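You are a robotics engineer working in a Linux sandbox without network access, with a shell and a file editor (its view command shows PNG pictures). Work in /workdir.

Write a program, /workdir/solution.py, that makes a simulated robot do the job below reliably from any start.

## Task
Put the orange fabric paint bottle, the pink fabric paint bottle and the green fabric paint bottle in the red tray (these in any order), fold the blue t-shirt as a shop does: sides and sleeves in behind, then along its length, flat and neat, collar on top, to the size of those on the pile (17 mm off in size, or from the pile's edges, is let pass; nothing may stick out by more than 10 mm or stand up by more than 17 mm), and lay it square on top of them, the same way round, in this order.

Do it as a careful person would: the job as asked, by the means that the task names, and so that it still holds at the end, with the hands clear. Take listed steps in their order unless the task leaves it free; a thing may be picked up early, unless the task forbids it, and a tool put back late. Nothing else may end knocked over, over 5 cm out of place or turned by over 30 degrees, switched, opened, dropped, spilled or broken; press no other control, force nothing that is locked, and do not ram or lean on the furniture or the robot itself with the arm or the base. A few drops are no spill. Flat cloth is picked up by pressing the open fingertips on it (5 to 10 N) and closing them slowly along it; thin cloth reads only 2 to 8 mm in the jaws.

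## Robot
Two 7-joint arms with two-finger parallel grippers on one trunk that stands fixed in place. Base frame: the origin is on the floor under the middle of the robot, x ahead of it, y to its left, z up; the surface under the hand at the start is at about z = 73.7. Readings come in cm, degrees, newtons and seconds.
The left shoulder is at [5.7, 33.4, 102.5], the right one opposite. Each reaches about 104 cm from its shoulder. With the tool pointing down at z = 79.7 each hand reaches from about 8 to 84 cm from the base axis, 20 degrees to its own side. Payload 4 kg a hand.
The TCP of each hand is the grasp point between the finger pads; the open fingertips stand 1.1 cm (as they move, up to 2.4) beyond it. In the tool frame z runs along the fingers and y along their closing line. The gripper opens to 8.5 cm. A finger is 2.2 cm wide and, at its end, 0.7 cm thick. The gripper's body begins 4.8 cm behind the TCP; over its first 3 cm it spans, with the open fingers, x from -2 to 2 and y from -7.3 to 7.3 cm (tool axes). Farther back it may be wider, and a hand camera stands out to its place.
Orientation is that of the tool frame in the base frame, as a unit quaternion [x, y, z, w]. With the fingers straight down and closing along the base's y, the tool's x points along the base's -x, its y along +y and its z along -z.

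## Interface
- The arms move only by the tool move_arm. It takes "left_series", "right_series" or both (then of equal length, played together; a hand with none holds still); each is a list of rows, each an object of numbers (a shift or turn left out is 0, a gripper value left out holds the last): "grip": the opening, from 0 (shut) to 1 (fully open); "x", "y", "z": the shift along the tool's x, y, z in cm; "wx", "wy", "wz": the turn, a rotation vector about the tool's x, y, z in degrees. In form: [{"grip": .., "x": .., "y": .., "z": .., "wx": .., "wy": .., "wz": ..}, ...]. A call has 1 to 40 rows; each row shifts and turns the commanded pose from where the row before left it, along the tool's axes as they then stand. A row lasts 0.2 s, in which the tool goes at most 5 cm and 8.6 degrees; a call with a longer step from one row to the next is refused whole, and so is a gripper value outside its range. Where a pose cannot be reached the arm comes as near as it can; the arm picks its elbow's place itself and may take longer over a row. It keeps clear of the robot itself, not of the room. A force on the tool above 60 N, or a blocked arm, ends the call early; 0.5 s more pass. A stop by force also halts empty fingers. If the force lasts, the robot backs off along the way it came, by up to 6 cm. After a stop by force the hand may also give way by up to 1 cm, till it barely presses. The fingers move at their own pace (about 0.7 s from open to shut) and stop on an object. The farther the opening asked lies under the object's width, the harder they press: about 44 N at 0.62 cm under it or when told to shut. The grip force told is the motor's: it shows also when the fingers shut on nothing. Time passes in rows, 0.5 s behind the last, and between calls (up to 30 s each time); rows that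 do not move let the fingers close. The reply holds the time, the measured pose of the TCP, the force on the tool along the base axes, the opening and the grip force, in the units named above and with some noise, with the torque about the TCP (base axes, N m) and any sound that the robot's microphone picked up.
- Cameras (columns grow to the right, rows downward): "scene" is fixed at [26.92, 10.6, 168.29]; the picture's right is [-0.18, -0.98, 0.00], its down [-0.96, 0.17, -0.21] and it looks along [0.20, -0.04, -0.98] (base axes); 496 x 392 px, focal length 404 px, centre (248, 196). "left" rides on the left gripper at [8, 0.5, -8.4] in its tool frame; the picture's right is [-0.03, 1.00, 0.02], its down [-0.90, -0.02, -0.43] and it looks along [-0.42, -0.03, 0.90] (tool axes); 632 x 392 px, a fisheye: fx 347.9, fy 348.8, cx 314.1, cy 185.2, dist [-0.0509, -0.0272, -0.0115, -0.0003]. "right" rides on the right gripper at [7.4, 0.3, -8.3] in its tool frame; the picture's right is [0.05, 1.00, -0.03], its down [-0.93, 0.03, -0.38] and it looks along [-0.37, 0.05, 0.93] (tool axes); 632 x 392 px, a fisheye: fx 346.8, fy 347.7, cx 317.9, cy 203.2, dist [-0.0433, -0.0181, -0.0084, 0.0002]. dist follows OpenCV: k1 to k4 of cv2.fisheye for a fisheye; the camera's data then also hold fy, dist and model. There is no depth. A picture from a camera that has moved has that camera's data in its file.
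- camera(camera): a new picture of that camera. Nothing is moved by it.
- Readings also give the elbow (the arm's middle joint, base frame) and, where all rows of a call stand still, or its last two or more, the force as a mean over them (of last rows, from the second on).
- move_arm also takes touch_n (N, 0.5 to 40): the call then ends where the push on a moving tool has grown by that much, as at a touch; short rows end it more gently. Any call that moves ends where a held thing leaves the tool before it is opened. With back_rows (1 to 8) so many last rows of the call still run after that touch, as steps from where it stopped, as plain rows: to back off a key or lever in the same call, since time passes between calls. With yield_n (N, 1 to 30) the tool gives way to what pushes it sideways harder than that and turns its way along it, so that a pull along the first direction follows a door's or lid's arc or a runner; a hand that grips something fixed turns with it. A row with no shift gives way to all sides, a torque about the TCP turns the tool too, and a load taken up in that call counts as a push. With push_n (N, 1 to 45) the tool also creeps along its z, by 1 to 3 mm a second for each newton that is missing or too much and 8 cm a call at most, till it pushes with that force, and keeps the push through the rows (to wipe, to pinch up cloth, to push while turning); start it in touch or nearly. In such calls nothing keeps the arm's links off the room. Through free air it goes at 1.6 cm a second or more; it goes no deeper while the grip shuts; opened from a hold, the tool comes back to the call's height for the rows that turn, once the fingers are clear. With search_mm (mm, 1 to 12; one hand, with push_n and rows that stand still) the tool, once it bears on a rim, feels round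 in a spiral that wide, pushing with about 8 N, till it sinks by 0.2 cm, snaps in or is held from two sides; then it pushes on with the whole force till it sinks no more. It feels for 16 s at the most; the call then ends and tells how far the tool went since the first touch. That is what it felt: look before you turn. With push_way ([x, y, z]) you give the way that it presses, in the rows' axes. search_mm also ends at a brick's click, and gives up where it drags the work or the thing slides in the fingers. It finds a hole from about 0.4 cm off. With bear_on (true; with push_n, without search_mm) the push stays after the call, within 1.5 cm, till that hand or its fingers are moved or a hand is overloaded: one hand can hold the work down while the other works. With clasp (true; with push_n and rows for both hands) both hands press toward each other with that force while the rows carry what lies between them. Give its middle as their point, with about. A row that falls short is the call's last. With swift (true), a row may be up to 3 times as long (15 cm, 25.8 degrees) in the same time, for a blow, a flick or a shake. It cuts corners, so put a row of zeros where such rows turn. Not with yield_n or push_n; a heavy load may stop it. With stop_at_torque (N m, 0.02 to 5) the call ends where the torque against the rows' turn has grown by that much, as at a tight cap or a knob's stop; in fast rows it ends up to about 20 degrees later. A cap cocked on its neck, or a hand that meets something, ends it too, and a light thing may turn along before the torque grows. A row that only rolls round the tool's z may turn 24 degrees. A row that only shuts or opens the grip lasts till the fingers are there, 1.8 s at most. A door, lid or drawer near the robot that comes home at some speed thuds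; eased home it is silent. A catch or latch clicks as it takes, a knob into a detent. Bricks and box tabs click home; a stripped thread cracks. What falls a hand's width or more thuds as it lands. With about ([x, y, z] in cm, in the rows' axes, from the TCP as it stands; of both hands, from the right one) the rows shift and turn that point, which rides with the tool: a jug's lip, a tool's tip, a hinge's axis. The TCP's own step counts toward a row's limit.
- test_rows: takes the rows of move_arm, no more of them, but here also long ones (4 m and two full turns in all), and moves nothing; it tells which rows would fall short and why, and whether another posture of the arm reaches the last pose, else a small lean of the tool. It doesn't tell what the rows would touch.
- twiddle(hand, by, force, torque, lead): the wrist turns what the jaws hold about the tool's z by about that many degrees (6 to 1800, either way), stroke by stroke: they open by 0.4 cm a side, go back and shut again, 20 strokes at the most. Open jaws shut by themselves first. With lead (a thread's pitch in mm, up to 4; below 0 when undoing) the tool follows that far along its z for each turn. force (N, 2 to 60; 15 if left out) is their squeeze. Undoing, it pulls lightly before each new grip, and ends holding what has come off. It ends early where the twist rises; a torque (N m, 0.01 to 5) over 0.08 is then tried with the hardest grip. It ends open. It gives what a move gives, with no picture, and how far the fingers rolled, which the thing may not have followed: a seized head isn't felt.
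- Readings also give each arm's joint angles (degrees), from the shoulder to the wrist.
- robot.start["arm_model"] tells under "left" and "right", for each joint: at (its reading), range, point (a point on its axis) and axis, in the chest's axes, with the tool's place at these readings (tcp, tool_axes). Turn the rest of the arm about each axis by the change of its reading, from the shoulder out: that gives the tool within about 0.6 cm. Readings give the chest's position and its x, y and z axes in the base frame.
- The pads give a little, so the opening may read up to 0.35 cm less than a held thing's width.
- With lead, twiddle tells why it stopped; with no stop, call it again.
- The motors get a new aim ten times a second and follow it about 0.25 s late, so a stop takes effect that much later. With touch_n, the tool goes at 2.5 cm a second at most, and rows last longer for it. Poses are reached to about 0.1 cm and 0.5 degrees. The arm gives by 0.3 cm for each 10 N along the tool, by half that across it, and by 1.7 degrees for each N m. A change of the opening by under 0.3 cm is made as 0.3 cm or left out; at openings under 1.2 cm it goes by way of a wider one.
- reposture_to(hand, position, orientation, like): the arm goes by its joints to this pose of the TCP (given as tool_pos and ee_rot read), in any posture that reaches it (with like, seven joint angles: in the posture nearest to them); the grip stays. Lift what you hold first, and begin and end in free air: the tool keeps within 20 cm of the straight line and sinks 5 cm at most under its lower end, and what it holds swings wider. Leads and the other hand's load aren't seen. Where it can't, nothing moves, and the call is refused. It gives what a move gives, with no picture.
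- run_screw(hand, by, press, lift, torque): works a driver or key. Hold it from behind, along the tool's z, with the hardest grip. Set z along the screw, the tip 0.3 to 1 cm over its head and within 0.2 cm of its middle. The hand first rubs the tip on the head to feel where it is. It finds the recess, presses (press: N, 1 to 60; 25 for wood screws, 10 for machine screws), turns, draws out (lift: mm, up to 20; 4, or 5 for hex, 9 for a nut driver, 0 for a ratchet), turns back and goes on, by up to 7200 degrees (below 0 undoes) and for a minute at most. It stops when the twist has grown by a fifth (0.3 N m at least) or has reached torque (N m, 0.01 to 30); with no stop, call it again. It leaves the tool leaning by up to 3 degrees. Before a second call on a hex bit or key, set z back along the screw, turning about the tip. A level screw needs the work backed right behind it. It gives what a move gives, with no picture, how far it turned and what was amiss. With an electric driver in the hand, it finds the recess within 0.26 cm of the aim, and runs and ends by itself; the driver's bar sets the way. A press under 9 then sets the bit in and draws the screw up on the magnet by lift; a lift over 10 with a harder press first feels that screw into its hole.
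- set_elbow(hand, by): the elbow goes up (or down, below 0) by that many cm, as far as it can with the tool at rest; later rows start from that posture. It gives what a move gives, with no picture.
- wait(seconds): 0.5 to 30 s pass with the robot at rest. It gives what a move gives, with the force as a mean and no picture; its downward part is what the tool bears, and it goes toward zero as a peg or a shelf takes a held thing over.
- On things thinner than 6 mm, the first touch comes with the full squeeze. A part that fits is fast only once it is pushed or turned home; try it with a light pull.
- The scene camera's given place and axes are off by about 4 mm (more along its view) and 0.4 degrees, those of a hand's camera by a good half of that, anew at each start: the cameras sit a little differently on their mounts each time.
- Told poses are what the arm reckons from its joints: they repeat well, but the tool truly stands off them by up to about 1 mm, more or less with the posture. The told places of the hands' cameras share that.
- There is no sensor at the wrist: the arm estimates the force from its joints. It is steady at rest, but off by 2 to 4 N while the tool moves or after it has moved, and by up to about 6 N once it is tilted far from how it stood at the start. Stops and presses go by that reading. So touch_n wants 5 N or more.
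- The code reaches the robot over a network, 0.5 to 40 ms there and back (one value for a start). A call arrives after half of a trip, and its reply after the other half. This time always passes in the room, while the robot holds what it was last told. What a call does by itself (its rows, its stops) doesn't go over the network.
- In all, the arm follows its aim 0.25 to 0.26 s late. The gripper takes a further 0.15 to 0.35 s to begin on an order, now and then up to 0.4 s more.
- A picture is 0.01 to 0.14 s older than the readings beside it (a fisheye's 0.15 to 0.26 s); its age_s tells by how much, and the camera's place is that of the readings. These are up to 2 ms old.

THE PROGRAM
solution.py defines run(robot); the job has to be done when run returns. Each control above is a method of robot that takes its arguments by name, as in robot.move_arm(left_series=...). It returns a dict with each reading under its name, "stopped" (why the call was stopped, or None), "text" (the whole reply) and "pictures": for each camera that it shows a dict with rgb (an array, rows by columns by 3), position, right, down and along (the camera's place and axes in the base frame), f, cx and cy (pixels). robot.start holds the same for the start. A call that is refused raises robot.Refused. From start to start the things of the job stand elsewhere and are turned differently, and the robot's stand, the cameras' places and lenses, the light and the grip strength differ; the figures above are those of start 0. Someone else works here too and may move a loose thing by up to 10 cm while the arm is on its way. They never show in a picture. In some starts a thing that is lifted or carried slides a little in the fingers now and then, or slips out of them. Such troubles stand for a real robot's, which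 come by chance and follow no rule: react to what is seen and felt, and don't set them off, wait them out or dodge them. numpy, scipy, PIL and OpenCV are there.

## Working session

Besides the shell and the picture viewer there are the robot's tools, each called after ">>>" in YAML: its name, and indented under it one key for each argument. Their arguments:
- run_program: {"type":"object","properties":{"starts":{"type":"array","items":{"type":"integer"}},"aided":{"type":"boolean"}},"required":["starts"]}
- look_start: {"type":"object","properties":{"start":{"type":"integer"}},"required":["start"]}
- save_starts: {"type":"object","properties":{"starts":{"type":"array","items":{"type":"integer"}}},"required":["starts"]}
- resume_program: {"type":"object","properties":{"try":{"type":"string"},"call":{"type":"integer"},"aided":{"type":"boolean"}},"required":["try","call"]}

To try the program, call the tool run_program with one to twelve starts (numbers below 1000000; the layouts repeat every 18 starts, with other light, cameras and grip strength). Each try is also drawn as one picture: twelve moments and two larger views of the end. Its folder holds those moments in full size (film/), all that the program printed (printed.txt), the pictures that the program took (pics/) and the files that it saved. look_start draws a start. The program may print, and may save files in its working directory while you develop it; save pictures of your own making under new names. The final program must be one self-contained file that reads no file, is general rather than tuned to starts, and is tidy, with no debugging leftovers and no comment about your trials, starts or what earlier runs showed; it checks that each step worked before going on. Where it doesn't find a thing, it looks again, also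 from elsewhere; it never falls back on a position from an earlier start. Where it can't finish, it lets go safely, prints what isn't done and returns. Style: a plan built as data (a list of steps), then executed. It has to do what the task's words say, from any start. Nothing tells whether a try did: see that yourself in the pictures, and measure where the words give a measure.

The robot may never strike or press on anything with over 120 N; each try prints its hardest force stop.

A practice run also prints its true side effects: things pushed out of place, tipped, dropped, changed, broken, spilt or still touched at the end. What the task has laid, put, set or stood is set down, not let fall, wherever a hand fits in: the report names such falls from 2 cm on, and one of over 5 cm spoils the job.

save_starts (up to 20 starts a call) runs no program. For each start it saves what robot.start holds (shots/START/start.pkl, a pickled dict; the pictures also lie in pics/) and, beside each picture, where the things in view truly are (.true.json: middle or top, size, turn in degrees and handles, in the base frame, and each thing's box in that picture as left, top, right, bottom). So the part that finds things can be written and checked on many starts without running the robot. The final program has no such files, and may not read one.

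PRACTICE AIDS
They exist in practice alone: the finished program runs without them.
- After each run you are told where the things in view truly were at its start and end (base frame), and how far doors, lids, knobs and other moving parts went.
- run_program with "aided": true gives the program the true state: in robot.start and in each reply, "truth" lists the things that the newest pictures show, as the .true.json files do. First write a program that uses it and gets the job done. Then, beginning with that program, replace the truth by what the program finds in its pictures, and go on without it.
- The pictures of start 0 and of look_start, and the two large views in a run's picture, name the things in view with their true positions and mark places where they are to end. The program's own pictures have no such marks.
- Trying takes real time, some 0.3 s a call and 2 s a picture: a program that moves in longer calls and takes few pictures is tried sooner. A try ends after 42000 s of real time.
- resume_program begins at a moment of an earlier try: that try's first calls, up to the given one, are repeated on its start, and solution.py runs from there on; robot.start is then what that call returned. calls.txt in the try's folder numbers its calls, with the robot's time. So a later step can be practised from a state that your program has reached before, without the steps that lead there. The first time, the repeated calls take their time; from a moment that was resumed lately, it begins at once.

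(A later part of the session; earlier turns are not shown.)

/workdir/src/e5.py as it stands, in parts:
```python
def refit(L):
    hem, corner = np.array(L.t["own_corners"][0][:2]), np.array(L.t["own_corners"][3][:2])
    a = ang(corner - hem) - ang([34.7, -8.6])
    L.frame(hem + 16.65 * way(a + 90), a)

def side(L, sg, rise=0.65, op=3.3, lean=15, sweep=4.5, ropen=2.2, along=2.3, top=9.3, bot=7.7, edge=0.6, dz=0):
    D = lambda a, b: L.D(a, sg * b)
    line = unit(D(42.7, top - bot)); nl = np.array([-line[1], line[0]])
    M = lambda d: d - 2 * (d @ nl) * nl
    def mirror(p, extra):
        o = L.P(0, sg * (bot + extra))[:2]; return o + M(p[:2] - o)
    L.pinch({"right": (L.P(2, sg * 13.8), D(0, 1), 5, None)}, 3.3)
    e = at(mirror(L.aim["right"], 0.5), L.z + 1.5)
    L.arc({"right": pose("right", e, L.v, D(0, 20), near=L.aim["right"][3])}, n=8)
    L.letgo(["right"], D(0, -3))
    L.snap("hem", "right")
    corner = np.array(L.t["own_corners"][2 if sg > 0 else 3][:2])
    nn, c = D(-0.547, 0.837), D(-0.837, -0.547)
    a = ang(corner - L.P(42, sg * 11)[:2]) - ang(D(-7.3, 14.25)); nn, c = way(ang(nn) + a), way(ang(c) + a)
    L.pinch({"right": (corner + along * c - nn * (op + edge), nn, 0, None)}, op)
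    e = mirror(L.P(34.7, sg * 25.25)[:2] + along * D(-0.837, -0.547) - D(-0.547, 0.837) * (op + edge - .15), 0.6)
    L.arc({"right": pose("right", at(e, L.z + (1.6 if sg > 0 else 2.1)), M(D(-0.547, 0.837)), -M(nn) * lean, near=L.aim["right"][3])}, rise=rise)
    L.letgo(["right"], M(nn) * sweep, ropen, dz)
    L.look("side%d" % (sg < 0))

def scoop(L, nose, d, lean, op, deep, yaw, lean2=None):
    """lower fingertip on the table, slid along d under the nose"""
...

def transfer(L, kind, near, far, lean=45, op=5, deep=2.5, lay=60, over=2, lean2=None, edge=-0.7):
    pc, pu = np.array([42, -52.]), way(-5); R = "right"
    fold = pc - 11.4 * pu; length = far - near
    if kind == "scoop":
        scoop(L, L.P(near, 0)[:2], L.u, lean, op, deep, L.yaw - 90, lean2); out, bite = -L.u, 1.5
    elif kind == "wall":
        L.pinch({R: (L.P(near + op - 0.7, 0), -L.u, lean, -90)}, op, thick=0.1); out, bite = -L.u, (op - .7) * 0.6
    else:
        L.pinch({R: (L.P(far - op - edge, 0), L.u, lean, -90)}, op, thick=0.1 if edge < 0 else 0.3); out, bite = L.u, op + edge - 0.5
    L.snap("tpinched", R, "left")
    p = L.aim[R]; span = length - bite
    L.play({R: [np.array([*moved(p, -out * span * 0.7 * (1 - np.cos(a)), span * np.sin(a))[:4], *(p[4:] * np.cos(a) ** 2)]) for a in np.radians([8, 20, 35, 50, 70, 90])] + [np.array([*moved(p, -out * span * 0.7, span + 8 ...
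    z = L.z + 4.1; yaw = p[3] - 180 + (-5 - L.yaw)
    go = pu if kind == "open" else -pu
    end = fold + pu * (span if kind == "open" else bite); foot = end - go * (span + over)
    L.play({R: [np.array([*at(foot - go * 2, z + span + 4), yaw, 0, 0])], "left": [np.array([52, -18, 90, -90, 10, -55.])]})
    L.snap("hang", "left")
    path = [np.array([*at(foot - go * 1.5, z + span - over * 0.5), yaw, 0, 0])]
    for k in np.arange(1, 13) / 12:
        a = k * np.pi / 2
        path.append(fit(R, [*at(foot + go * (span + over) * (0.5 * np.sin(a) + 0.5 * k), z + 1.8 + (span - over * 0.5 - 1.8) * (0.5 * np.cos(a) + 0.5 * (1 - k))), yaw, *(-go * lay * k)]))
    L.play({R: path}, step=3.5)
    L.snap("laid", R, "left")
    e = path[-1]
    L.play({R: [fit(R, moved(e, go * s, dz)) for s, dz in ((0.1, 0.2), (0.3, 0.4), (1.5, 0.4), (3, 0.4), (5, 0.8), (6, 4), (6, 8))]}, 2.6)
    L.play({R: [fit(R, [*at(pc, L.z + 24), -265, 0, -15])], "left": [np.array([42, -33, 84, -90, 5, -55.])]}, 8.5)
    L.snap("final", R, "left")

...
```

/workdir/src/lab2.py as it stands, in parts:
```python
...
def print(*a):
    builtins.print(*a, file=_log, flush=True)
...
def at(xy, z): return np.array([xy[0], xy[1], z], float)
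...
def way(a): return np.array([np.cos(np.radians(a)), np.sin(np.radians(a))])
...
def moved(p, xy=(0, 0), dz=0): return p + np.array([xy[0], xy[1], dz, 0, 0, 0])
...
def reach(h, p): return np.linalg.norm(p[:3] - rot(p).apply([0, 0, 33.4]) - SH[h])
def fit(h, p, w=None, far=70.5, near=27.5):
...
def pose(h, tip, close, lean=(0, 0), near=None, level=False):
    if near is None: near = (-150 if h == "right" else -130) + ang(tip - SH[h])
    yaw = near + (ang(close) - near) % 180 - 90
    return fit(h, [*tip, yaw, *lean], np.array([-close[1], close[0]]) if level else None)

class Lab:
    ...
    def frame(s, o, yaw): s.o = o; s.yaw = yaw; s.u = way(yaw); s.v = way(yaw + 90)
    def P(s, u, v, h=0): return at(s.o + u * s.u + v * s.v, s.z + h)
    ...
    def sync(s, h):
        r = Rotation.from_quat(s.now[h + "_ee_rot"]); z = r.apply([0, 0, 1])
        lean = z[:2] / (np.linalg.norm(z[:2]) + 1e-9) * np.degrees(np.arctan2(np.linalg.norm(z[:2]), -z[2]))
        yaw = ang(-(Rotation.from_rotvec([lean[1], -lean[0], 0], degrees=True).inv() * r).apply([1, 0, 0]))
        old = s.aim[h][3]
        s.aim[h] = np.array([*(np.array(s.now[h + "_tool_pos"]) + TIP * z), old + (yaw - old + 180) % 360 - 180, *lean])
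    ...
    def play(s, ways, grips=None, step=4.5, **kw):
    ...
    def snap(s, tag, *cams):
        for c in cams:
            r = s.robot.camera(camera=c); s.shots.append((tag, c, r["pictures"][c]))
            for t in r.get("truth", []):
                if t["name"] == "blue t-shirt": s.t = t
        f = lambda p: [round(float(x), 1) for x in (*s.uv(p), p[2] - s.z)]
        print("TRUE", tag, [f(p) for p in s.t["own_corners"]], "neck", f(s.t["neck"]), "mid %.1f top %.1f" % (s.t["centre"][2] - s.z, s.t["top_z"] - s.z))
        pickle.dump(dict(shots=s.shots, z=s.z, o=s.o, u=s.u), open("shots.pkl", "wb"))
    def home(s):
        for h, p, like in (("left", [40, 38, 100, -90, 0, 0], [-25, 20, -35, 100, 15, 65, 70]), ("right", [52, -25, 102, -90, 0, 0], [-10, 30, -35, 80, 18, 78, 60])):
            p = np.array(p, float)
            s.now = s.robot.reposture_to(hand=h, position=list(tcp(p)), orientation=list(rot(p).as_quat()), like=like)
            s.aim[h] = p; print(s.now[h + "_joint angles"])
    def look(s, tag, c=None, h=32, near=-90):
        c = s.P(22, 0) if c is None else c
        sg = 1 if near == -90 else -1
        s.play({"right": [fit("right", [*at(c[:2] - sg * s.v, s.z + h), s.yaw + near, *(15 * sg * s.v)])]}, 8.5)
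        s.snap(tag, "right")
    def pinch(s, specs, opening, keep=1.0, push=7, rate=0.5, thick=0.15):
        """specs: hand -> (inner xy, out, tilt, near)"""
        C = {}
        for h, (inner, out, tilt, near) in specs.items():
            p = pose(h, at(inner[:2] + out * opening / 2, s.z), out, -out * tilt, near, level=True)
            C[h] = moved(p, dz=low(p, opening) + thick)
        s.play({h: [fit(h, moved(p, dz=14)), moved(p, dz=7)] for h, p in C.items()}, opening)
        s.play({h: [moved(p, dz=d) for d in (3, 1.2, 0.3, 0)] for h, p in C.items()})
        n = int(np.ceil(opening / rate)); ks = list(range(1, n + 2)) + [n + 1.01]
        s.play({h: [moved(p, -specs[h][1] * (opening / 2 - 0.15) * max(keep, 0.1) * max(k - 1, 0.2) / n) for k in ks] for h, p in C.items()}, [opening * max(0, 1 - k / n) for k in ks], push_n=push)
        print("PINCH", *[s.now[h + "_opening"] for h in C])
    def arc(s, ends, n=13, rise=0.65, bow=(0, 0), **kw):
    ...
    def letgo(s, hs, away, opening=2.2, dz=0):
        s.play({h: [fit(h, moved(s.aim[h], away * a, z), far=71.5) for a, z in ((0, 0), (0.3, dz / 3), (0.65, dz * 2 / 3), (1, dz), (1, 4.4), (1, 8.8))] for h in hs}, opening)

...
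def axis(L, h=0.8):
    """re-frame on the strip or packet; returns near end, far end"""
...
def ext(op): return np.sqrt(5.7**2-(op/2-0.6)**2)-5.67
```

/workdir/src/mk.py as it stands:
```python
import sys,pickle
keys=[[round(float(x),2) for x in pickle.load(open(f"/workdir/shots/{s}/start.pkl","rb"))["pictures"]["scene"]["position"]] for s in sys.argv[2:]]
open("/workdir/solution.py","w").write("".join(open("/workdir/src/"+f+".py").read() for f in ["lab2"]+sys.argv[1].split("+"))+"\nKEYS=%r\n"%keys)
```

View /workdir/v/a.png

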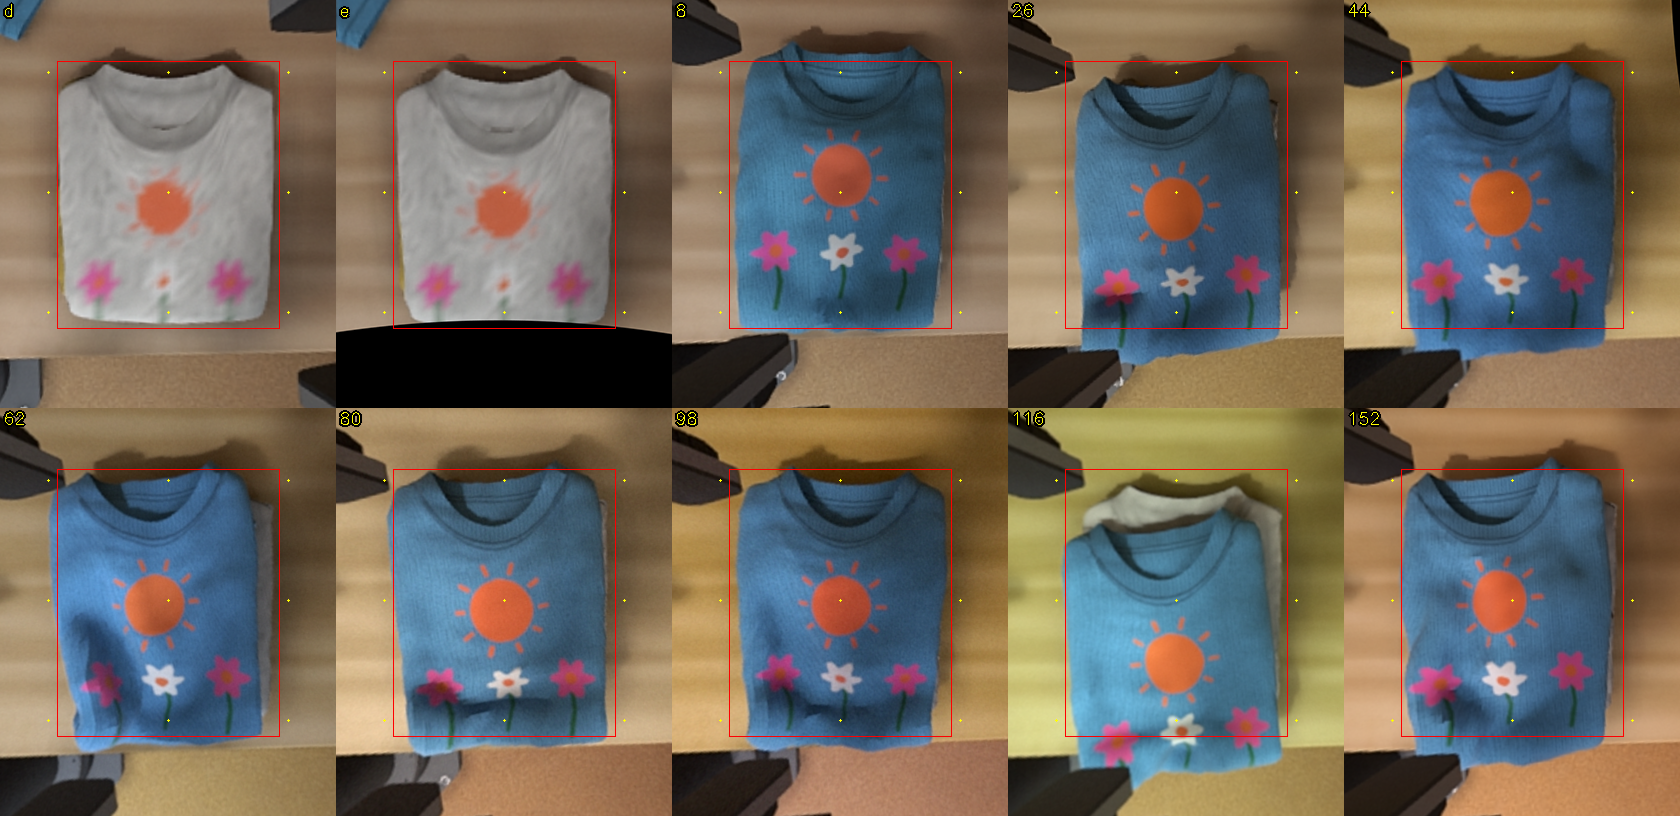

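```bash
cd /workdir; python3 - <<'E'
s=open('src/e5.py').read()
s=s[:s.index("def transfer")]
s=s.replace("lean=15, sweep=4.5, ropen=2.2, along=2.3, top=9.3, bot=7.7, edge=0.6, dz=0","lean=0, sweep=5, ropen=2.2, along=2.3, top=9.6, bot=7.9, edge=0.6, dz=0, hs=(1.0, 1.3)").replace("(1.6 if sg > 0 else 2.1)","hs[sg < 0]")
s+='''
def roll(L, inner, op, yaw, top):
    """far fingertip stays on the cloth at inner, the near one slides on the table"""
    def p(o):
        le = min(top, np.degrees(np.arcsin(min(1, 0.85 / o)))); c, s = np.cos(np.radians(le)), np.sin(np.radians(le))
        return np.array([*at(inner - L.u * o / 2 * c, L.z + 0.8 - o / 2 * s + 0.5 * s), yaw, *(L.u * le)])
    L.play({"right": [moved(p(op), dz=d) for d in (14, 5, 2, 0.5, ext(op))]}, op)
    n = int(op / 0.5); ks = list(range(1, n + 2)) + [n + 1.01]
    L.play({"right": [moved(p(max(0.9, op * (1 - (k - 1) / n))), L.u * 0.005 * k, ext(op) - 0.8 * (ext(op) - ext(op * (1 - (k - 1) / n)))) for k in ks]}, [op * max(0, 1 - k / n) for k in ks], push_n=7)
    print("PINCH roll", L.now["right_opening"])

def transfer(L, kind, near, far, lean=45, op=5, deep=2.5, lay=50, over=3):
    pc, pu = np.array([42, -52.]), way(-5); R = "right"
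    if kind == "scoop": scoop(L, L.P(near, 0)[:2], L.u, lean, op, deep, L.yaw - 90)
    elif kind == "wall": roll(L, L.P(near + op - 0.7, 0)[:2], op, L.yaw - 90, lean)
    L.snap("tpinched", R, "left")
    p = L.aim[R]; span = 17
    L.play({R: [np.array([*moved(p, L.u * span * 0.6 * (1 - np.cos(a)), span * np.sin(a))[:4], *(p[4:] * np.cos(a) ** 2)]) for a in np.radians([8, 20, 35, 50, 70, 90])] + [np.array([*moved(p, L.u * span * 0.6, span + 8)[:4], 0, 0])]})
    L.sync(R)
    z = L.z + 4.0; yaw = p[3] - 180 + (-5 - L.yaw); go = -pu; neck = pc + 9.4 * pu
    foot = neck - go * over
    L.play({R: [np.array([*at(foot - go * 2, z + span + 5), yaw, 0, 0])], "left": [np.array([52, -18, 90, -90, 10, -55.])]})
    L.snap("hang", "left", R)
    span = L.aim[R][2] - L.t["neck"][2] - 0.7; print("PINCH span %.1f" % span)
    path = [np.array([*at(foot - go * 1.5, z + span - over * 0.3), yaw, 0, 0])]
    while reach(R, np.array([*at(neck + go * (span + 3), z + 1.6), yaw, *(-go * lay)])) < 26 and lay > 0: lay -= 1
    print("PINCH lay", lay)
    for k in np.arange(1, 13) / 12:
        a = k * np.pi / 2
        path.append(np.array([*at(foot + go * (span + over) * (0.5 * np.sin(a) + 0.5 * k), z + 1.5 + (span - over * 0.3 - 1.5) * (0.5 * np.cos(a) + 0.5 * (1 - k))), yaw, *(-go * lay * k)]))
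    L.play({R: path}, step=3.5)
    L.snap("laid", R, "left")
    e = path[-1]
    L.play({R: [fit(R, moved(e, go * s, dz), pu, near=26.2) for s, dz in ((0.1, 0.2), (0.3, 0.5), (1.5, 0.5), (3, 0.4), (4.5, 0.3), (6, 0.3), (7.5, 1), (7.5, 4), (7, 8))]}, 2.6)
    L.play({R: [fit(R, [*at(pc, L.z + 27), -265, 0, -15])], "left": [np.array([42, -31, 84, -90, 5, -55.])]}, 8.5)
    L.snap("free", R, "left")
    L.frame(pc - 20 * pu, -5); near, far = axis(L, 5.5)
    w = []
    for v in (3.2, -3.2):
        w += [np.array([*L.P(near + du, v, 4 + h + ext(8.5)), L.yaw - 180, 0, 0]) for du, h in ((3, 7), (2.6, 3.5), (1.8, 1.5), (1.5, 1.0), (1.5, 1.0), (1.5, 3), (1.5, 7))]
    L.play({R: w})
    L.play({R: [fit(R, [*at(pc, L.z + 27), -265, 0, -15])]}); L.snap("final", R, "left"); axis(L, 5.5)

def run(robot):
    L = Lab(robot); L.home(); var = L.var
    kw = [dict(), dict(op=2.4), dict(lean=-12), dict(op=2.4, lean=-12, hs=(1.0, 1.2))][var % 4]
    side(L, 1, **kw); refit(L); side(L, -1, **kw)
    near, far = axis(L)
    L.pinch({"right": (L.P(near + 3.6, 0), -L.u, 7, -90)}, 4.4)
    L.arc({"right": pose("right", L.P(far - 2.8, 0, 2.0), L.u, -L.u * (15 if var % 2 else 0), near=-90)}, n=16, rise=0.6)
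    L.letgo(["right"], L.u * 5, 2.4, -0.5)
    L.look("done", L.P(32, 0), 26)
    near, far = axis(L, 1.2)
    L.play({"left": [fit("left", [*L.P(30, 20, 13), -90, 0, -45])]}, 8.5)
    L.sync("right")
    kind, kw = [("scoop", dict(lean=50, deep=4, op=6)), ("scoop", dict(lean=50, deep=4, op=6, lay=5)), ("scoop", dict(lean=50, deep=5.5, op=7)), ("scoop", dict(lean=35, deep=4.5, op=7)),
                ("wall", dict(lean=7, op=7.5)), ("wall", dict(lean=7, op=7.5, lay=5)), ("wall", dict(lean=7, op=8.5)), ("wall", dict(lean=7, op=6)),
                ("wall", dict(lean=35, op=7.5)), ("wall", dict(lean=35, op=7.5, lay=5)), ("wall", dict(lean=35, op=8.5)), ("wall", dict(lean=35, op=6))][var]
    transfer(L, kind, near, far, **kw)
'''
open('src/e6.py','w').write(s)
s=open('src/lab2.py').read()
s=s.replace('''        print("PINCH", *[s.now''','''        for h in C: s.aim[h][2] -= 0.3
        print("PINCH", *[s.now''')
open('src/lab2.py','w').write(s)
E
python3 src/mk.py e6 8 26 44 62 80 98 116 134 152 170 188 206; grep -B1 -A3 "PINCH" runs/011_start116/log.txt | cut -c1-150 | head -24
```

```text
 t 22.7 +2.8 n 9 real 39 right [  36.    -4.4   75.4 -183.1   -0.3   -5. ] err [ 0.07  0.18 -0.22] F [-0.9, 4.1, 6.5] open 0.44 9.8 [ 37.  41. -14. 10
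PINCH 0.44
 t 24.8 +2.1 n 8 real 42 right [  35.8  -15.9   76.5 -183.1    1.1   20. ] err [-0.1  -0.17 -0.26] F [-1.0, 0.5, 1.0] open 0.44 9.5 [-16.  38. -36. 13
 t 26.9 +2.1 n 6 real 32 right [  35.7  -18.9   85.3 -183.1    1.1   20. ] err [-0.13 -0.19 -0.32] F [-0.2, 1.2, -1.3] open 2.26 0.0 [-38.  28. -56. 1
TRUE hem [[-0.3, -16.2, 0.1], [1.0, 0.8, 1.7], [29.5, 22.5, 0.3], [34.2, -25.0, 0.4]] neck [43.0, 0.3, 0.1] mid 0.4 top 3.1
--
 t 34.1 +3.1 n 9 real 48 right [  65.3   -1.5   75.2 -129.8    0.     0. ] err [-0.02 -0.15  0.04] F [-3.4, 2.3, 6.3] open 0.44 19.7 [ 16.  70. -36.  
PINCH 0.44
 t 37.2 +3.1 n 13 real 49 right [  68.7  -21.7   76.6 -212.    11.8    9.2] err [-0.17 -0.22 -0.5 ] F [-0.6, 1.7, 0.1] open 0.37 32.3 [ -7.  53. -24. 
 t 39.4 +2.2 n 6 real 26 right [  65.2  -24.5   85.4 -212.    11.8    9.2] err [-0.22 -0.16 -0.57] F [-2.7, 1.1, -1.5] open 2.15 0.0 [-13.  43. -28.  
 t 43.1 +3.7 n 16 real 6 right [ 55.1 -20.4 107.  -93.1   0.8  15. ] err [-0.12 -0.15 -0.48] F [0.5, 0.7, -1.8] open 8.51 0.0 [-28.  39. -70.  68.  24
--
 t 50.9 +2.9 n 9 real 47 right [  34.2  -31.8   75.4 -183.4    0.3    5. ] err [-0.14 -0.1  -0.23] F [-1.1, -3.1, 6.9] open 0.48 5.8 [-22.  32. -23. 1
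PINCH 0.48
 t 53.0 +2.1 n 8 real 42 right [  35.1  -20.4   76.5 -183.4   -1.2  -20. ] err [ 0.03 -0.02 -0.14] F [-1.7, -0.5, 0.1] open 0.44 5.3 [ 29.  38. -13. 1
 t 55.2 +2.2 n 6 real 44 right [  35.3  -17.4   85.3 -183.4   -1.2  -20. ] err [ 0.03  0.11 -0.07] F [-2.8, 0.3, -1.8] open 2.15 0.1 [ 28.  29. -19. 1
TRUE hem [[0.7, -1.1, 1.2], [0.6, -0.1, 1.2], [35.4, -6.5, 1.7], [29.7, -23.0, 0.3]] neck [43.0, -0.5, 0.1] mid 0.6 top 3.0
--
 t 61.9 +2.7 n 9 real 55 right [  63.1  -38.5   75.2 -235.1    0.     0. ] err [-0.01 -0.19  0.03] F [-2.4, -2.5, 7.1] open 0.41 31.4 [ -9.  52.  -6. 
PINCH 0.41
 t 65.0 +3.1 n 13 real 69 right [  68.7  -18.3   77.1 -154.5   10.4  -10.8] err [-0.01  0.15 -0.28] F [-1.0, -0.2, 0.4] open 0.41 32.1 [ 13.  56. -14.
 t 67.2 +2.2 n 6 real 33 right [  65.6  -15.    85.9 -154.5   10.4  -10.8] err [-0.13  0.1  -0.3 ] F [-0.3, -0.3, -1.0] open 2.18 0.0 [ 16.  48. -17. 
 t 69.6 +2.4 n 9 real 9 right [ 54.9 -20.1 107.  -93.4   0.9  15. ] err [-0.01 -0.05 -0.25] F [0.5, 0.3, -1.0] open 8.51 0.1 [-22.  32. -51.  68.  10.
--
```

>>> run_program:
  starts: [8,26,44,62,80,98,116,134,152,170,188,206]
  aided: true

```text
start 8: the program ran to its end; ended at 123 s after 57 calls; force stops 0; side effects: none; picture: runs/012_start8/film.png
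truly, at the start (base frame, cm): fabric paint bottle middle [37.3, 18.8, 79.7], turned 65.0 degrees; red tray top [53.9, 11.2, 75.3], turned -93.0 degrees; fabric paint bottle middle [34.0, 8.5, 79.7], turned -102.0 degrees; fabric paint bottle middle [41.4, 2.8, 79.7], turned -81.0 degrees; blue t-shirt middle [56.4, -19.5, 75.2], its own corners (two of the hem, then the upper outer ends) [[32.3, -34.8, 75.1], [34.1, -1.6, 75.2], [69.2, 5.1, 75.3], [66.5, -45.3, 75.3]], the middle of its top edge [76.6, -20.5, 75.1], 100% lying open; bottle tray middle [53.9, 11.2, 76.0], turned -93.0 degrees; folded white t-shirt middle [42.0, -52.0, 77.9]
truly, at the end (base frame, cm): fabric paint bottle middle [37.3, 18.8, 79.7], turned 65.0 degrees; red tray top [53.9, 11.2, 75.3], turned -93.0 degrees; fabric paint bottle middle [34.0, 8.5, 79.7], turned -102.0 degrees; fabric paint bottle middle [41.4, 2.8, 79.7], turned -81.0 degrees; blue t-shirt middle [37.9, -51.7, 80.3], its own corners (two of the hem, then the upper outer ends) [[45.4, -51.4, 79.6], [44.9, -53.7, 79.9], [42.3, -49.9, 81.6], [41.7, -55.8, 80.9]], the middle of its top edge [50.1, -53.0, 79.2], 24% lying open; folded white t-shirt middle [41.9, -52.0, 77.8]; folded yellow t-shirt middle [42.6, -51.4, 75.9]; bottle tray middle [53.9, 11.2, 76.0], turned -93.0 degrees

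start 26: the program ran to its end; ended at 135 s after 57 calls; force stops 0; side effects: none; picture: runs/012_start26/film.png
truly, at the start (base frame, cm): fabric paint bottle middle [37.3, 18.8, 79.7], turned 65.0 degrees; red tray top [53.9, 11.2, 75.3], turned -93.0 degrees; fabric paint bottle middle [34.0, 8.5, 79.7], turned -102.0 degrees; fabric paint bottle middle [41.4, 2.8, 79.7], turned -81.0 degrees; blue t-shirt middle [56.4, -19.4, 75.2], its own corners (two of the hem, then the upper outer ends) [[32.3, -34.8, 75.1], [34.1, -1.6, 75.2], [69.2, 5.1, 75.3], [66.5, -45.3, 75.3]], the middle of its top edge [76.6, -20.5, 75.1], 100% lying open; bottle tray middle [53.9, 11.2, 76.0], turned -93.0 degrees; folded white t-shirt middle [42.0, -52.0, 77.9]; folded yellow t-shirt middle [42.6, -51.4, 75.9]
truly, at the end (base frame, cm): fabric paint bottle middle [37.3, 18.8, 79.7], turned 65.0 degrees; red tray top [53.9, 11.2, 75.3], turned -93.0 degrees; fabric paint bottle middle [34.0, 8.5, 79.7], turned -102.0 degrees; fabric paint bottle middle [41.4, 2.8, 79.7], turned -81.0 degrees; blue t-shirt middle [37.3, -52.2, 80.3], its own corners (two of the hem, then the upper outer ends) [[45.8, -51.2, 79.7], [45.4, -56.8, 79.9], [42.3, -48.4, 81.8], [39.8, -58.9, 79.8]], the middle of its top edge [49.7, -54.8, 79.2], 26% lying open; folded white t-shirt middle [41.8, -52.0, 77.8]; folded yellow t-shirt middle [42.6, -51.4, 75.9]; bottle tray middle [53.9, 11.2, 76.0], turned -93.0 degrees

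start 44: the program ran to its end; ended at 122 s after 57 calls; force stops 0; side effects: none; picture: runs/012_start44/film.png
truly, at the start (base frame, cm): fabric paint bottle middle [37.3, 18.8, 79.7], turned 65.0 degrees; red tray top [53.9, 11.2, 75.3], turned -93.0 degrees; fabric paint bottle middle [34.0, 8.5, 79.7], turned -102.0 degrees; fabric paint bottle middle [41.4, 2.8, 79.7], turned -81.0 degrees; blue t-shirt middle [56.4, -19.5, 75.2], its own corners (two of the hem, then the upper outer ends) [[32.3, -34.8, 75.1], [34.1, -1.6, 75.2], [69.2, 5.1, 75.3], [66.5, -45.3, 75.3]], the middle of its top edge [76.6, -20.5, 75.1], 100% lying open; bottle tray middle [53.9, 11.2, 76.0], turned -93.0 degrees; folded white t-shirt middle [42.0, -52.0, 77.9]; folded yellow t-shirt middle [42.6, -51.4, 75.9]
truly, at the end (base frame, cm): fabric paint bottle middle [37.3, 18.8, 79.7], turned 65.0 degrees; red tray top [53.9, 11.2, 75.3], turned -93.0 degrees; fabric paint bottle middle [34.0, 8.5, 79.7], turned -102.0 degrees; fabric paint bottle middle [41.4, 2.8, 79.7], turned -81.0 degrees; blue t-shirt middle [40.3, -52.0, 80.4], its own corners (two of the hem, then the upper outer ends) [[50.2, -52.0, 79.8], [48.0, -54.6, 79.8], [45.8, -51.2, 81.0], [44.1, -56.2, 80.9]], the middle of its top edge [52.0, -53.8, 79.2], 25% lying open; folded white t-shirt middle [41.9, -52.0, 77.8]; folded yellow t-shirt middle [42.6, -51.4, 75.9]; bottle tray middle [53.9, 11.2, 76.0], turned -93.0 degrees

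start 62: the program ran to its end; ended at 124 s after 57 calls; force stops 0; side effects: none; picture: runs/012_start62/film.png
truly, at the start (base frame, cm): fabric paint bottle middle [37.3, 18.8, 79.7], turned 65.0 degrees; red tray top [53.9, 11.2, 75.3], turned -93.0 degrees; fabric paint bottle middle [34.0, 8.5, 79.7], turned -102.0 degrees; fabric paint bottle middle [41.4, 2.8, 79.7], turned -81.0 degrees; blue t-shirt middle [56.4, -19.4, 75.2], its own corners (two of the hem, then the upper outer ends) [[32.3, -34.8, 75.1], [34.1, -1.6, 75.2], [69.2, 5.1, 75.3], [66.5, -45.3, 75.3]], the middle of its top edge [76.6, -20.5, 75.1], 100% lying open; bottle tray middle [53.9, 11.2, 76.0], turned -93.0 degrees; folded white t-shirt middle [42.0, -52.0, 77.9]; folded yellow t-shirt middle [42.6, -51.4, 75.9]
truly, at the end (base frame, cm): fabric paint bottle middle [37.3, 18.8, 79.7], turned 65.0 degrees; red tray top [53.9, 11.2, 75.3], turned -93.0 degrees; fabric paint bottle middle [34.0, 8.5, 79.7], turned -102.0 degrees; fabric paint bottle middle [41.4, 2.8, 79.7], turned -81.0 degrees; blue t-shirt middle [39.4, -52.1, 80.4], its own corners (two of the hem, then the upper outer ends) [[48.8, -52.7, 79.7], [46.8, -54.4, 79.7], [45.3, -52.9, 80.7], [41.4, -57.1, 81.1]], the middle of its top edge [51.1, -54.1, 79.2], 25% lying open; folded white t-shirt middle [41.9, -52.0, 77.8]; folded yellow t-shirt middle [42.6, -51.4, 75.9]; bottle tray middle [53.9, 11.2, 76.0], turned -93.0 degrees

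start 80: the program ran to its end; ended at 124 s after 56 calls; force stops 0; side effects: none; picture: runs/012_start80/film.png
truly, at the start (base frame, cm): fabric paint bottle middle [37.3, 18.8, 79.7], turned 65.0 degrees; red tray top [53.9, 11.2, 75.3], turned -93.0 degrees; fabric paint bottle middle [34.0, 8.5, 79.7], turned -102.0 degrees; fabric paint bottle middle [41.4, 2.8, 79.7], turned -81.0 degrees; blue t-shirt middle [56.4, -19.4, 75.2], its own corners (two of the hem, then the upper outer ends) [[32.3, -34.8, 75.1], [34.1, -1.6, 75.2], [69.2, 5.1, 75.3], [66.5, -45.3, 75.3]], the middle of its top edge [76.6, -20.5, 75.1], 100% lying open; bottle tray middle [53.9, 11.2, 76.0], turned -93.0 degrees; folded white t-shirt middle [42.0, -52.0, 77.9]; folded yellow t-shirt middle [42.6, -51.4, 75.9]
truly, at the end (base frame, cm): fabric paint bottle middle [37.3, 18.8, 79.7], turned 65.0 degrees; red tray top [53.9, 11.2, 75.3], turned -93.0 degrees; fabric paint bottle middle [34.0, 8.5, 79.7], turned -102.0 degrees; fabric paint bottle middle [41.4, 2.8, 79.7], turned -81.0 degrees; blue t-shirt middle [40.8, -51.9, 80.3], its own corners (two of the hem, then the upper outer ends) [[51.2, -50.1, 80.0], [50.5, -54.5, 80.7], [45.3, -46.0, 81.0], [43.5, -58.7, 80.4]], the middle of its top edge [52.5, -52.9, 79.9], 26% lying open; folded white t-shirt middle [41.9, -52.0, 77.8]; folded yellow t-shirt middle [42.6, -51.4, 75.9]; bottle tray middle [53.9, 11.2, 76.0], turned -93.0 degrees

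start 98: the program ran to its end; ended at 124 s after 56 calls; force stops 0; side effects: none; picture: runs/012_start98/film.png
truly, at the start (base frame, cm): fabric paint bottle middle [37.3, 18.8, 79.7], turned 65.0 degrees; red tray top [53.9, 11.2, 75.3], turned -93.0 degrees; fabric paint bottle middle [34.0, 8.5, 79.7], turned -102.0 degrees; fabric paint bottle middle [41.4, 2.8, 79.7], turned -81.0 degrees; blue t-shirt middle [56.4, -19.5, 75.2], its own corners (two of the hem, then the upper outer ends) [[32.3, -34.8, 75.1], [34.1, -1.6, 75.2], [69.2, 5.1, 75.3], [66.5, -45.3, 75.3]], the middle of its top edge [76.6, -20.5, 75.1], 100% lying open; bottle tray middle [53.9, 11.2, 76.0], turned -93.0 degrees; folded white t-shirt middle [42.0, -52.0, 77.9]
truly, at the end (base frame, cm): fabric paint bottle middle [37.3, 18.8, 79.7], turned 65.0 degrees; red tray top [53.9, 11.2, 75.3], turned -93.0 degrees; fabric paint bottle middle [34.0, 8.5, 79.7], turned -102.0 degrees; fabric paint bottle middle [41.4, 2.8, 79.7], turned -81.0 degrees; blue t-shirt middle [39.9, -52.2, 80.4], its own corners (two of the hem, then the upper outer ends) [[49.0, -51.7, 80.1], [47.3, -54.4, 80.7], [46.4, -50.8, 81.4], [43.5, -59.1, 80.6]], the middle of its top edge [51.5, -53.6, 79.2], 26% lying open; folded white t-shirt middle [41.9, -52.0, 77.8]; folded yellow t-shirt middle [42.6, -51.4, 75.9]; bottle tray middle [53.9, 11.2, 76.0], turned -93.0 degrees

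start 116: the program ran to its end; ended at 120 s after 56 calls; force stops 0; side effects: none; picture: runs/012_start116/film.png
truly, at the start (base frame, cm): fabric paint bottle middle [37.3, 18.8, 79.7], turned 65.0 degrees; red tray top [53.9, 11.2, 75.3], turned -93.0 degrees; fabric paint bottle middle [34.0, 8.5, 79.7], turned -102.0 degrees; fabric paint bottle middle [41.4, 2.8, 79.7], turned -81.0 degrees; blue t-shirt middle [56.4, -19.4, 75.2], its own corners (two of the hem, then the upper outer ends) [[32.3, -34.8, 75.1], [34.1, -1.6, 75.2], [69.2, 5.1, 75.3], [66.5, -45.3, 75.3]], the middle of its top edge [76.6, -20.5, 75.1], 100% lying open; bottle tray middle [53.9, 11.2, 76.0], turned -93.0 degrees; folded white t-shirt middle [42.0, -52.0, 77.9]; folded yellow t-shirt middle [42.6, -51.4, 75.9]
truly, at the end (base frame, cm): fabric paint bottle middle [37.3, 18.8, 79.7], turned 65.0 degrees; red tray top [53.9, 11.2, 75.3], turned -93.0 degrees; fabric paint bottle middle [34.0, 8.5, 79.7], turned -102.0 degrees; fabric paint bottle middle [41.4, 2.8, 79.7], turned -81.0 degrees; blue t-shirt middle [40.0, -51.8, 80.3], its own corners (two of the hem, then the upper outer ends) [[49.4, -51.7, 80.1], [48.9, -54.3, 80.1], [45.7, -52.9, 81.4], [44.4, -55.4, 80.4]], the middle of its top edge [51.3, -53.0, 79.2], 25% lying open; folded white t-shirt middle [41.9, -52.0, 77.8]; folded yellow t-shirt middle [42.6, -51.4, 75.9]; bottle tray middle [53.9, 11.2, 76.0], turned -93.0 degrees

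start 134: the program ran to its end; ended at 123 s after 56 calls; force stops 0; side effects: none; picture: runs/012_start134/film.png
truly, at the start (base frame, cm): fabric paint bottle middle [37.3, 18.8, 79.7], turned 65.0 degrees; red tray top [53.9, 11.2, 75.3], turned -93.0 degrees; fabric paint bottle middle [34.0, 8.5, 79.7], turned -102.0 degrees; fabric paint bottle middle [41.4, 2.8, 79.7], turned -81.0 degrees; blue t-shirt middle [56.4, -19.4, 75.2], its own corners (two of the hem, then the upper outer ends) [[32.3, -34.8, 75.1], [34.1, -1.6, 75.2], [69.2, 5.1, 75.3], [66.5, -45.3, 75.3]], the middle of its top edge [76.6, -20.5, 75.1], 100% lying open; bottle tray middle [53.9, 11.2, 76.0], turned -93.0 degrees; folded white t-shirt middle [42.0, -52.0, 77.9]; folded yellow t-shirt middle [42.6, -51.4, 75.9]
truly, at the end (base frame, cm): fabric paint bottle middle [37.3, 18.8, 79.7], turned 65.0 degrees; red tray top [53.9, 11.2, 75.3], turned -93.0 degrees; fabric paint bottle middle [34.0, 8.5, 79.7], turned -102.0 degrees; blue t-shirt middle [38.4, -51.4, 80.6], its own corners (two of the hem, then the upper outer ends) [[45.4, -49.3, 79.1], [46.0, -55.1, 79.5], [45.8, -50.1, 80.0], [42.1, -56.0, 81.1]], the middle of its top edge [51.5, -51.4, 79.2], 26% lying open; folded white t-shirt middle [41.9, -52.0, 77.8]; folded yellow t-shirt middle [42.6, -51.4, 75.9]; bottle tray middle [53.9, 11.2, 76.0], turned -93.0 degrees

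start 152: the program ran to its end; ended at 121 s after 56 calls; force stops 0; side effects: none; picture: runs/012_start152/film.png
truly, at the start (base frame, cm): fabric paint bottle middle [37.3, 18.8, 79.7], turned 65.0 degrees; red tray top [53.9, 11.2, 75.3], turned -93.0 degrees; fabric paint bottle middle [34.0, 8.5, 79.7], turned -102.0 degrees; fabric paint bottle middle [41.4, 2.8, 79.7], turned -81.0 degrees; blue t-shirt middle [56.4, -19.4, 75.2], its own corners (two of the hem, then the upper outer ends) [[32.3, -34.8, 75.1], [34.1, -1.6, 75.2], [69.2, 5.1, 75.3], [66.5, -45.3, 75.3]], the middle of its top edge [76.6, -20.5, 75.1], 100% lying open; bottle tray middle [53.9, 11.2, 76.0], turned -93.0 degrees; folded white t-shirt middle [42.0, -52.0, 77.9]; folded yellow t-shirt middle [42.6, -51.4, 75.9]
truly, at the end (base frame, cm): fabric paint bottle middle [37.3, 18.8, 79.7], turned 65.0 degrees; red tray top [53.9, 11.2, 75.3], turned -93.0 degrees; fabric paint bottle middle [34.0, 8.5, 79.7], turned -102.0 degrees; fabric paint bottle middle [41.4, 2.8, 79.7], turned -81.0 degrees; blue t-shirt middle [40.4, -51.6, 80.3], its own corners (two of the hem, then the upper outer ends) [[49.9, -50.9, 79.8], [49.2, -54.3, 79.9], [46.4, -51.3, 80.8], [46.2, -54.4, 80.2]], the middle of its top edge [51.5, -53.5, 79.2], 26% lying open; folded white t-shirt middle [41.9, -52.0, 77.8]; folded yellow t-shirt middle [42.6, -51.4, 75.9]; bottle tray middle [53.9, 11.2, 76.0], turned -93.0 degrees

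start 170: the program ran to its end; ended at 119 s after 56 calls; force stops 0; side effects: none; picture: runs/012_start170/film.png
truly, at the start (base frame, cm): fabric paint bottle middle [37.3, 18.8, 79.7], turned 65.0 degrees; red tray top [53.9, 11.2, 75.3], turned -93.0 degrees; fabric paint bottle middle [34.0, 8.5, 79.7], turned -102.0 degrees; fabric paint bottle middle [41.4, 2.8, 79.7], turned -81.0 degrees; blue t-shirt middle [56.4, -19.4, 75.2], its own corners (two of the hem, then the upper outer ends) [[32.3, -34.8, 75.1], [34.1, -1.6, 75.2], [69.2, 5.1, 75.3], [66.5, -45.3, 75.3]], the middle of its top edge [76.6, -20.5, 75.1], 100% lying open; bottle tray middle [53.9, 11.2, 76.0], turned -93.0 degrees
truly, at the end (base frame, cm): fabric paint bottle middle [37.3, 18.8, 79.7], turned 65.0 degrees; red tray top [53.9, 11.2, 75.3], turned -93.0 degrees; fabric paint bottle middle [34.0, 8.5, 79.7], turned -102.0 degrees; fabric paint bottle middle [41.4, 2.8, 79.7], turned -81.0 degrees; blue t-shirt middle [39.9, -52.1, 80.3], its own corners (two of the hem, then the upper outer ends) [[50.2, -52.5, 79.7], [48.6, -54.6, 79.5], [44.9, -49.8, 81.6], [43.0, -58.3, 79.8]], the middle of its top edge [51.1, -53.7, 79.8], 24% lying open; folded white t-shirt middle [41.9, -52.0, 77.8]; folded yellow t-shirt middle [42.6, -51.4, 75.9]; bottle tray middle [53.9, 11.2, 76.0], turned -93.0 degrees

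start 188: the program crashed; ended at 110 s after 52 calls; force stops 0; side effects: none; picture: runs/012_start188/film.png
truly, at the start (base frame, cm): fabric paint bottle middle [37.3, 18.8, 79.7], turned 65.0 degrees; red tray top [53.9, 11.2, 75.3], turned -93.0 degrees; fabric paint bottle middle [34.0, 8.5, 79.7], turned -102.0 degrees; fabric paint bottle middle [41.4, 2.8, 79.7], turned -81.0 degrees; blue t-shirt middle [56.4, -19.4, 75.2], its own corners (two of the hem, then the upper outer ends) [[32.3, -34.8, 75.1], [34.1, -1.6, 75.2], [69.2, 5.1, 75.3], [66.5, -45.3, 75.3]], the middle of its top edge [76.6, -20.5, 75.1], 100% lying open; bottle tray middle [53.9, 11.2, 76.0], turned -93.0 degrees; folded white t-shirt middle [42.0, -52.0, 77.9]; folded yellow t-shirt middle [42.6, -51.4, 75.9]
truly, at the end (base frame, cm): fabric paint bottle middle [37.3, 18.8, 79.7], turned 65.0 degrees; red tray top [53.9, 11.2, 75.3], turned -93.0 degrees; fabric paint bottle middle [34.0, 8.5, 79.7], turned -102.0 degrees; fabric paint bottle middle [41.4, 2.8, 79.7], turned -81.0 degrees; blue t-shirt middle [52.1, -45.3, 81.0], its own corners (two of the hem, then the upper outer ends) [[48.8, -48.2, 79.1], [50.0, -49.5, 79.1], [51.7, -44.8, 78.8], [53.1, -50.6, 78.9]], the middle of its top edge [54.1, -45.7, 75.2], 16% lying open; folded white t-shirt middle [42.0, -52.0, 77.9]; folded yellow t-shirt middle [42.6, -51.4, 75.9]; bottle tray middle [53.9, 11.2, 76.0], turned -93.0 degrees
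Traceback (most recent call last):
  File "solution.py", line 252, in run
    transfer(L, kind, near, far, **kw)
    ~~~~~~~~^^^^^^^^^^^^^^^^^^^^^^^^^^
  File "solution.py", line 230, in transfer
    L.frame(pc - 20 * pu, -5); near, far = axis(L, 5.5)
                                           ~~~~^^^^^^^^
  File "solution.py", line 152, in axis
    a, b2 = U[abs(V) < 1.5].min(), U[abs(V) < 1].max()
                                   ~~~~~~~~~~~~~~~~~^^
ValueError: zero-size array to reduction operation maximum which has no identity

start 206: the program ran to its end; ended at 120 s after 56 calls; force stops 0; side effects: none; picture: runs/012_start206/film.png
truly, at the start (base frame, cm): fabric paint bottle middle [37.3, 18.8, 79.7], turned 65.0 degrees; red tray top [53.9, 11.2, 75.3], turned -93.0 degrees; fabric paint bottle middle [34.0, 8.5, 79.7], turned -102.0 degrees; fabric paint bottle middle [41.4, 2.8, 79.7], turned -81.0 degrees; blue t-shirt middle [56.4, -19.4, 75.2], its own corners (two of the hem, then the upper outer ends) [[32.3, -34.8, 75.1], [34.1, -1.6, 75.2], [69.2, 5.1, 75.3], [66.5, -45.3, 75.3]], the middle of its top edge [76.6, -20.5, 75.1], 100% lying open; bottle tray middle [53.9, 11.2, 76.0], turned -93.0 degrees; folded white t-shirt middle [42.0, -52.0, 77.9]; folded yellow t-shirt middle [42.6, -51.4, 75.9]
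truly, at the end (base frame, cm): fabric paint bottle middle [37.3, 18.8, 79.7], turned 65.0 degrees; red tray top [53.9, 11.2, 75.3], turned -93.0 degrees; fabric paint bottle middle [34.0, 8.5, 79.7], turned -102.0 degrees; fabric paint bottle middle [41.4, 2.8, 79.7], turned -81.0 degrees; blue t-shirt middle [39.9, -51.7, 80.5], its own corners (two of the hem, then the upper outer ends) [[46.7, -49.5, 79.3], [46.9, -53.9, 79.4], [48.1, -50.9, 79.6], [44.3, -57.2, 80.5]], the middle of its top edge [52.3, -50.6, 80.1], 27% lying open; folded white t-shirt middle [41.9, -52.0, 77.8]; folded yellow t-shirt middle [42.6, -51.4, 75.9]; bottle tray middle [53.9, 11.2, 76.0], turned -93.0 degrees
```

```bash
cd /workdir; cat > src/tab.py <<'E'
import glob,sys,re,numpy as np
for f in sorted(glob.glob(f"/workdir/runs/{sys.argv[1]}*/log.txt"),key=lambda f:(len(f),f)):
    o=[f.split("/")[-2][9:]]; seen=set()
    for l in open(f):
        if l.startswith("PINCH"): o.append(l[6:-1])
        if "!!" in l: o.append(l.strip()[:70])
        m=re.match(r"TRUE (\w+) (\[.*\]) neck (\[.*\]) mid (\S+) top (\S+)",l)
        if m:
            t=m[1]; c=np.array(eval(m[2])); n=np.array(eval(m[3])); hem=c[:2].mean(0)
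            if t=="side1": o.append(f"[cuffs {c[2,1]} {c[3,1]} top {m[5]}]")
            if t in("done","tpinched"): o.append(f"[{t[:2]} short {n[0]-hem[0]:.1f} top {m[5]}]")
            if t=="hang": o.append(f"[hang short {hem[2]-n[2]:.1f} top {m[5]}]")
            if t in("laid","free","final"): o.append(f"[{t} neck {n[0]} {n[1]} short {n[0]-hem[0]:.1f} top {m[5]}]")
    print(*o)
E
python3 src/tab.py 012; python3 src/view.py 6 '012*' free:left:u final:left:u final:right
```

```text
8 0.45 0.53 0.33 0.47 [cuffs -2.4 3.5 top 3.0] 0.53 [do short 0.9 top 4.0] scoop 0.8 [tp short 2.2 top 4.1] [hang short 4.1 top 29.4] span 18.6 lay 12 [laid neck 18.7 -34.4 short 5.0 top 10.2] [free neck 18.9 -34.5 short 5.0 top 8.7] [final neck 32.7 3.0 short 4.5 top 8.7]
26 0.27 0.43 0.27 0.23 [cuffs -5.9 4.3 top 3.9] 0.31 [do short 1.4 top 6.9] scoop 0.82 [tp short 2.6 top 6.3] [hang short 3.8 top 30.3] span 17.7 lay 5 [laid neck 22.1 -35.4 short 5.1 top 10.3] [free neck 21.2 -35.8 short 4.2 top 7.8] [final neck 30.8 3.6 short 3.8 top 7.8]
44 0.25 0.53 0.53 0.47 [cuffs -1.0 3.4 top 4.9] 0.35 [do short 0.1 top 4.8] scoop 0.88 [tp short 1.5 top 5.1] [hang short 2.0 top 30.5] span 14.9 lay 18 [laid neck 19.2 -35.0 short 2.8 top 11.2] [free neck 19.5 -35.2 short 2.9 top 9.3] [final neck 29.9 11.2 short 2.8 top 9.3]
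62 0.28 0.36 0.36 0.48 [cuffs 0.0 5.0 top 4.9] 0.4 [do short 0.0 top 4.2] scoop 1.08 [tp short 1.8 top 5.3] [hang short 2.7 top 31.1] span 15.0 lay 17 [laid neck 19.4 -34.8 short 3.3 top 10.6] [free neck 19.7 -34.8 short 3.3 top 10.0] [final neck 33.4 2.6 short 2.8 top 10.0]
80 0.24 0.36 0.24 0.36 [cuffs -6.6 4.8 top 3.1] 0.32 [do short 0.1 top 3.9] roll 1.08 [tp short 0.1 top 4.4] [hang short 0.4 top 29.7] span 14.9 lay 18 [laid neck 21.9 -33.5 short 1.7 top 9.7] [free neck 22.0 -33.5 short 1.6 top 8.3] [final neck 30.1 12.1 short 1.7 top 8.3]
98 0.26 0.51 0.26 0.29 [cuffs -2.6 5.6 top 3.6] 0.51 [do short 2.0 top 3.6] roll 0.99 [tp short 2.3 top 4.4] [hang short 2.3 top 29.5] span 16.0 lay 5 [laid neck 20.6 -33.8 short 3.3 top 9.1] [free neck 21.1 -33.9 short 3.4 top 8.7] [final neck 29.5 11.7 short 3.4 top 8.7]
116 0.3 0.41 0.33 0.52 [cuffs 0.5 3.6 top 5.3] 0.63 [do short 0.2 top 3.8] roll 1.33 [tp short 0.6 top 5.4] [hang short 1.8 top 30.5] span 14.6 lay 18 [laid neck 17.4 -33.7 short 1.9 top 9.9] [free neck 17.9 -33.9 short 2.1 top 9.0] [final neck 29.5 12.0 short 2.1 top 9.0]
134 0.44 0.52 0.52 0.47 [cuffs -2.2 5.0 top 3.4] 0.6 [do short 0.2 top 6.3] roll 0.75 [tp short 0.9 top 6.3] [hang short 3.9 top 29.0] span 20.6 lay 9 [laid neck 20.0 -32.2 short 5.9 top 9.1] [free neck 20.1 -32.3 short 5.8 top 9.0] [final neck 31.1 12.3 short 5.9 top 9.0]
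152 0.28 0.35 0.28 0.35 [cuffs 0.6 3.5 top 4.3] 0.4 [do short 0.8 top 4.0] roll 0.95 [tp short 1.8 top 4.8] [hang short 1.2 top 30.0] span 15.1 lay 17 [laid neck 19.2 -34.8 short 1.9 top 9.8] [free neck 19.4 -34.9 short 1.9 top 8.6] [final neck 30.7 9.7 short 1.9 top 8.6]
170 0.41 0.24 0.36 0.32 [cuffs -5.5 3.7 top 4.2] 0.65 [do short -0.1 top 4.7] roll 0.95 [tp short 0.5 top 4.1] [hang short 1.1 top 29.7] span 15.6 lay 5 [laid neck 24.6 -34.6 short 1.6 top 9.3] [free neck 25.0 -34.4 short 1.6 top 8.3] [final neck 27.9 11.7 short 1.7 top 8.2]
188 0.4 0.44 0.29 0.55 [cuffs -0.9 3.4 top 4.9] 0.73 [do short 1.0 top 4.1] roll 1.12 [tp short 2.0 top 5.3] !! ['right hand out of reach, approached as far as the arm can: row 20 [hang short 2.7 top 30.4] span 15.5 lay 17 !! ['right hand out of reach, approached as far as the arm can: row 1  [laid neck 29.2 -23.7 short 4.8 top 30.2] [free neck 21.3 -26.8 short 4.7 top 13.5]
206 0.48 0.4 0.33 0.29 [cuffs -1.6 5.3 top 3.9] 0.55 [do short 1.8 top 4.2] roll 0.59 [tp short 2.6 top 4.4] [hang short 3.5 top 29.1] span 19.5 lay 11 [laid neck 19.0 -30.9 short 5.4 top 9.5] [free neck 19.3 -31.1 short 5.5 top 8.9] [final neck 34.2 9.3 short 5.7 top 8.9]
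```

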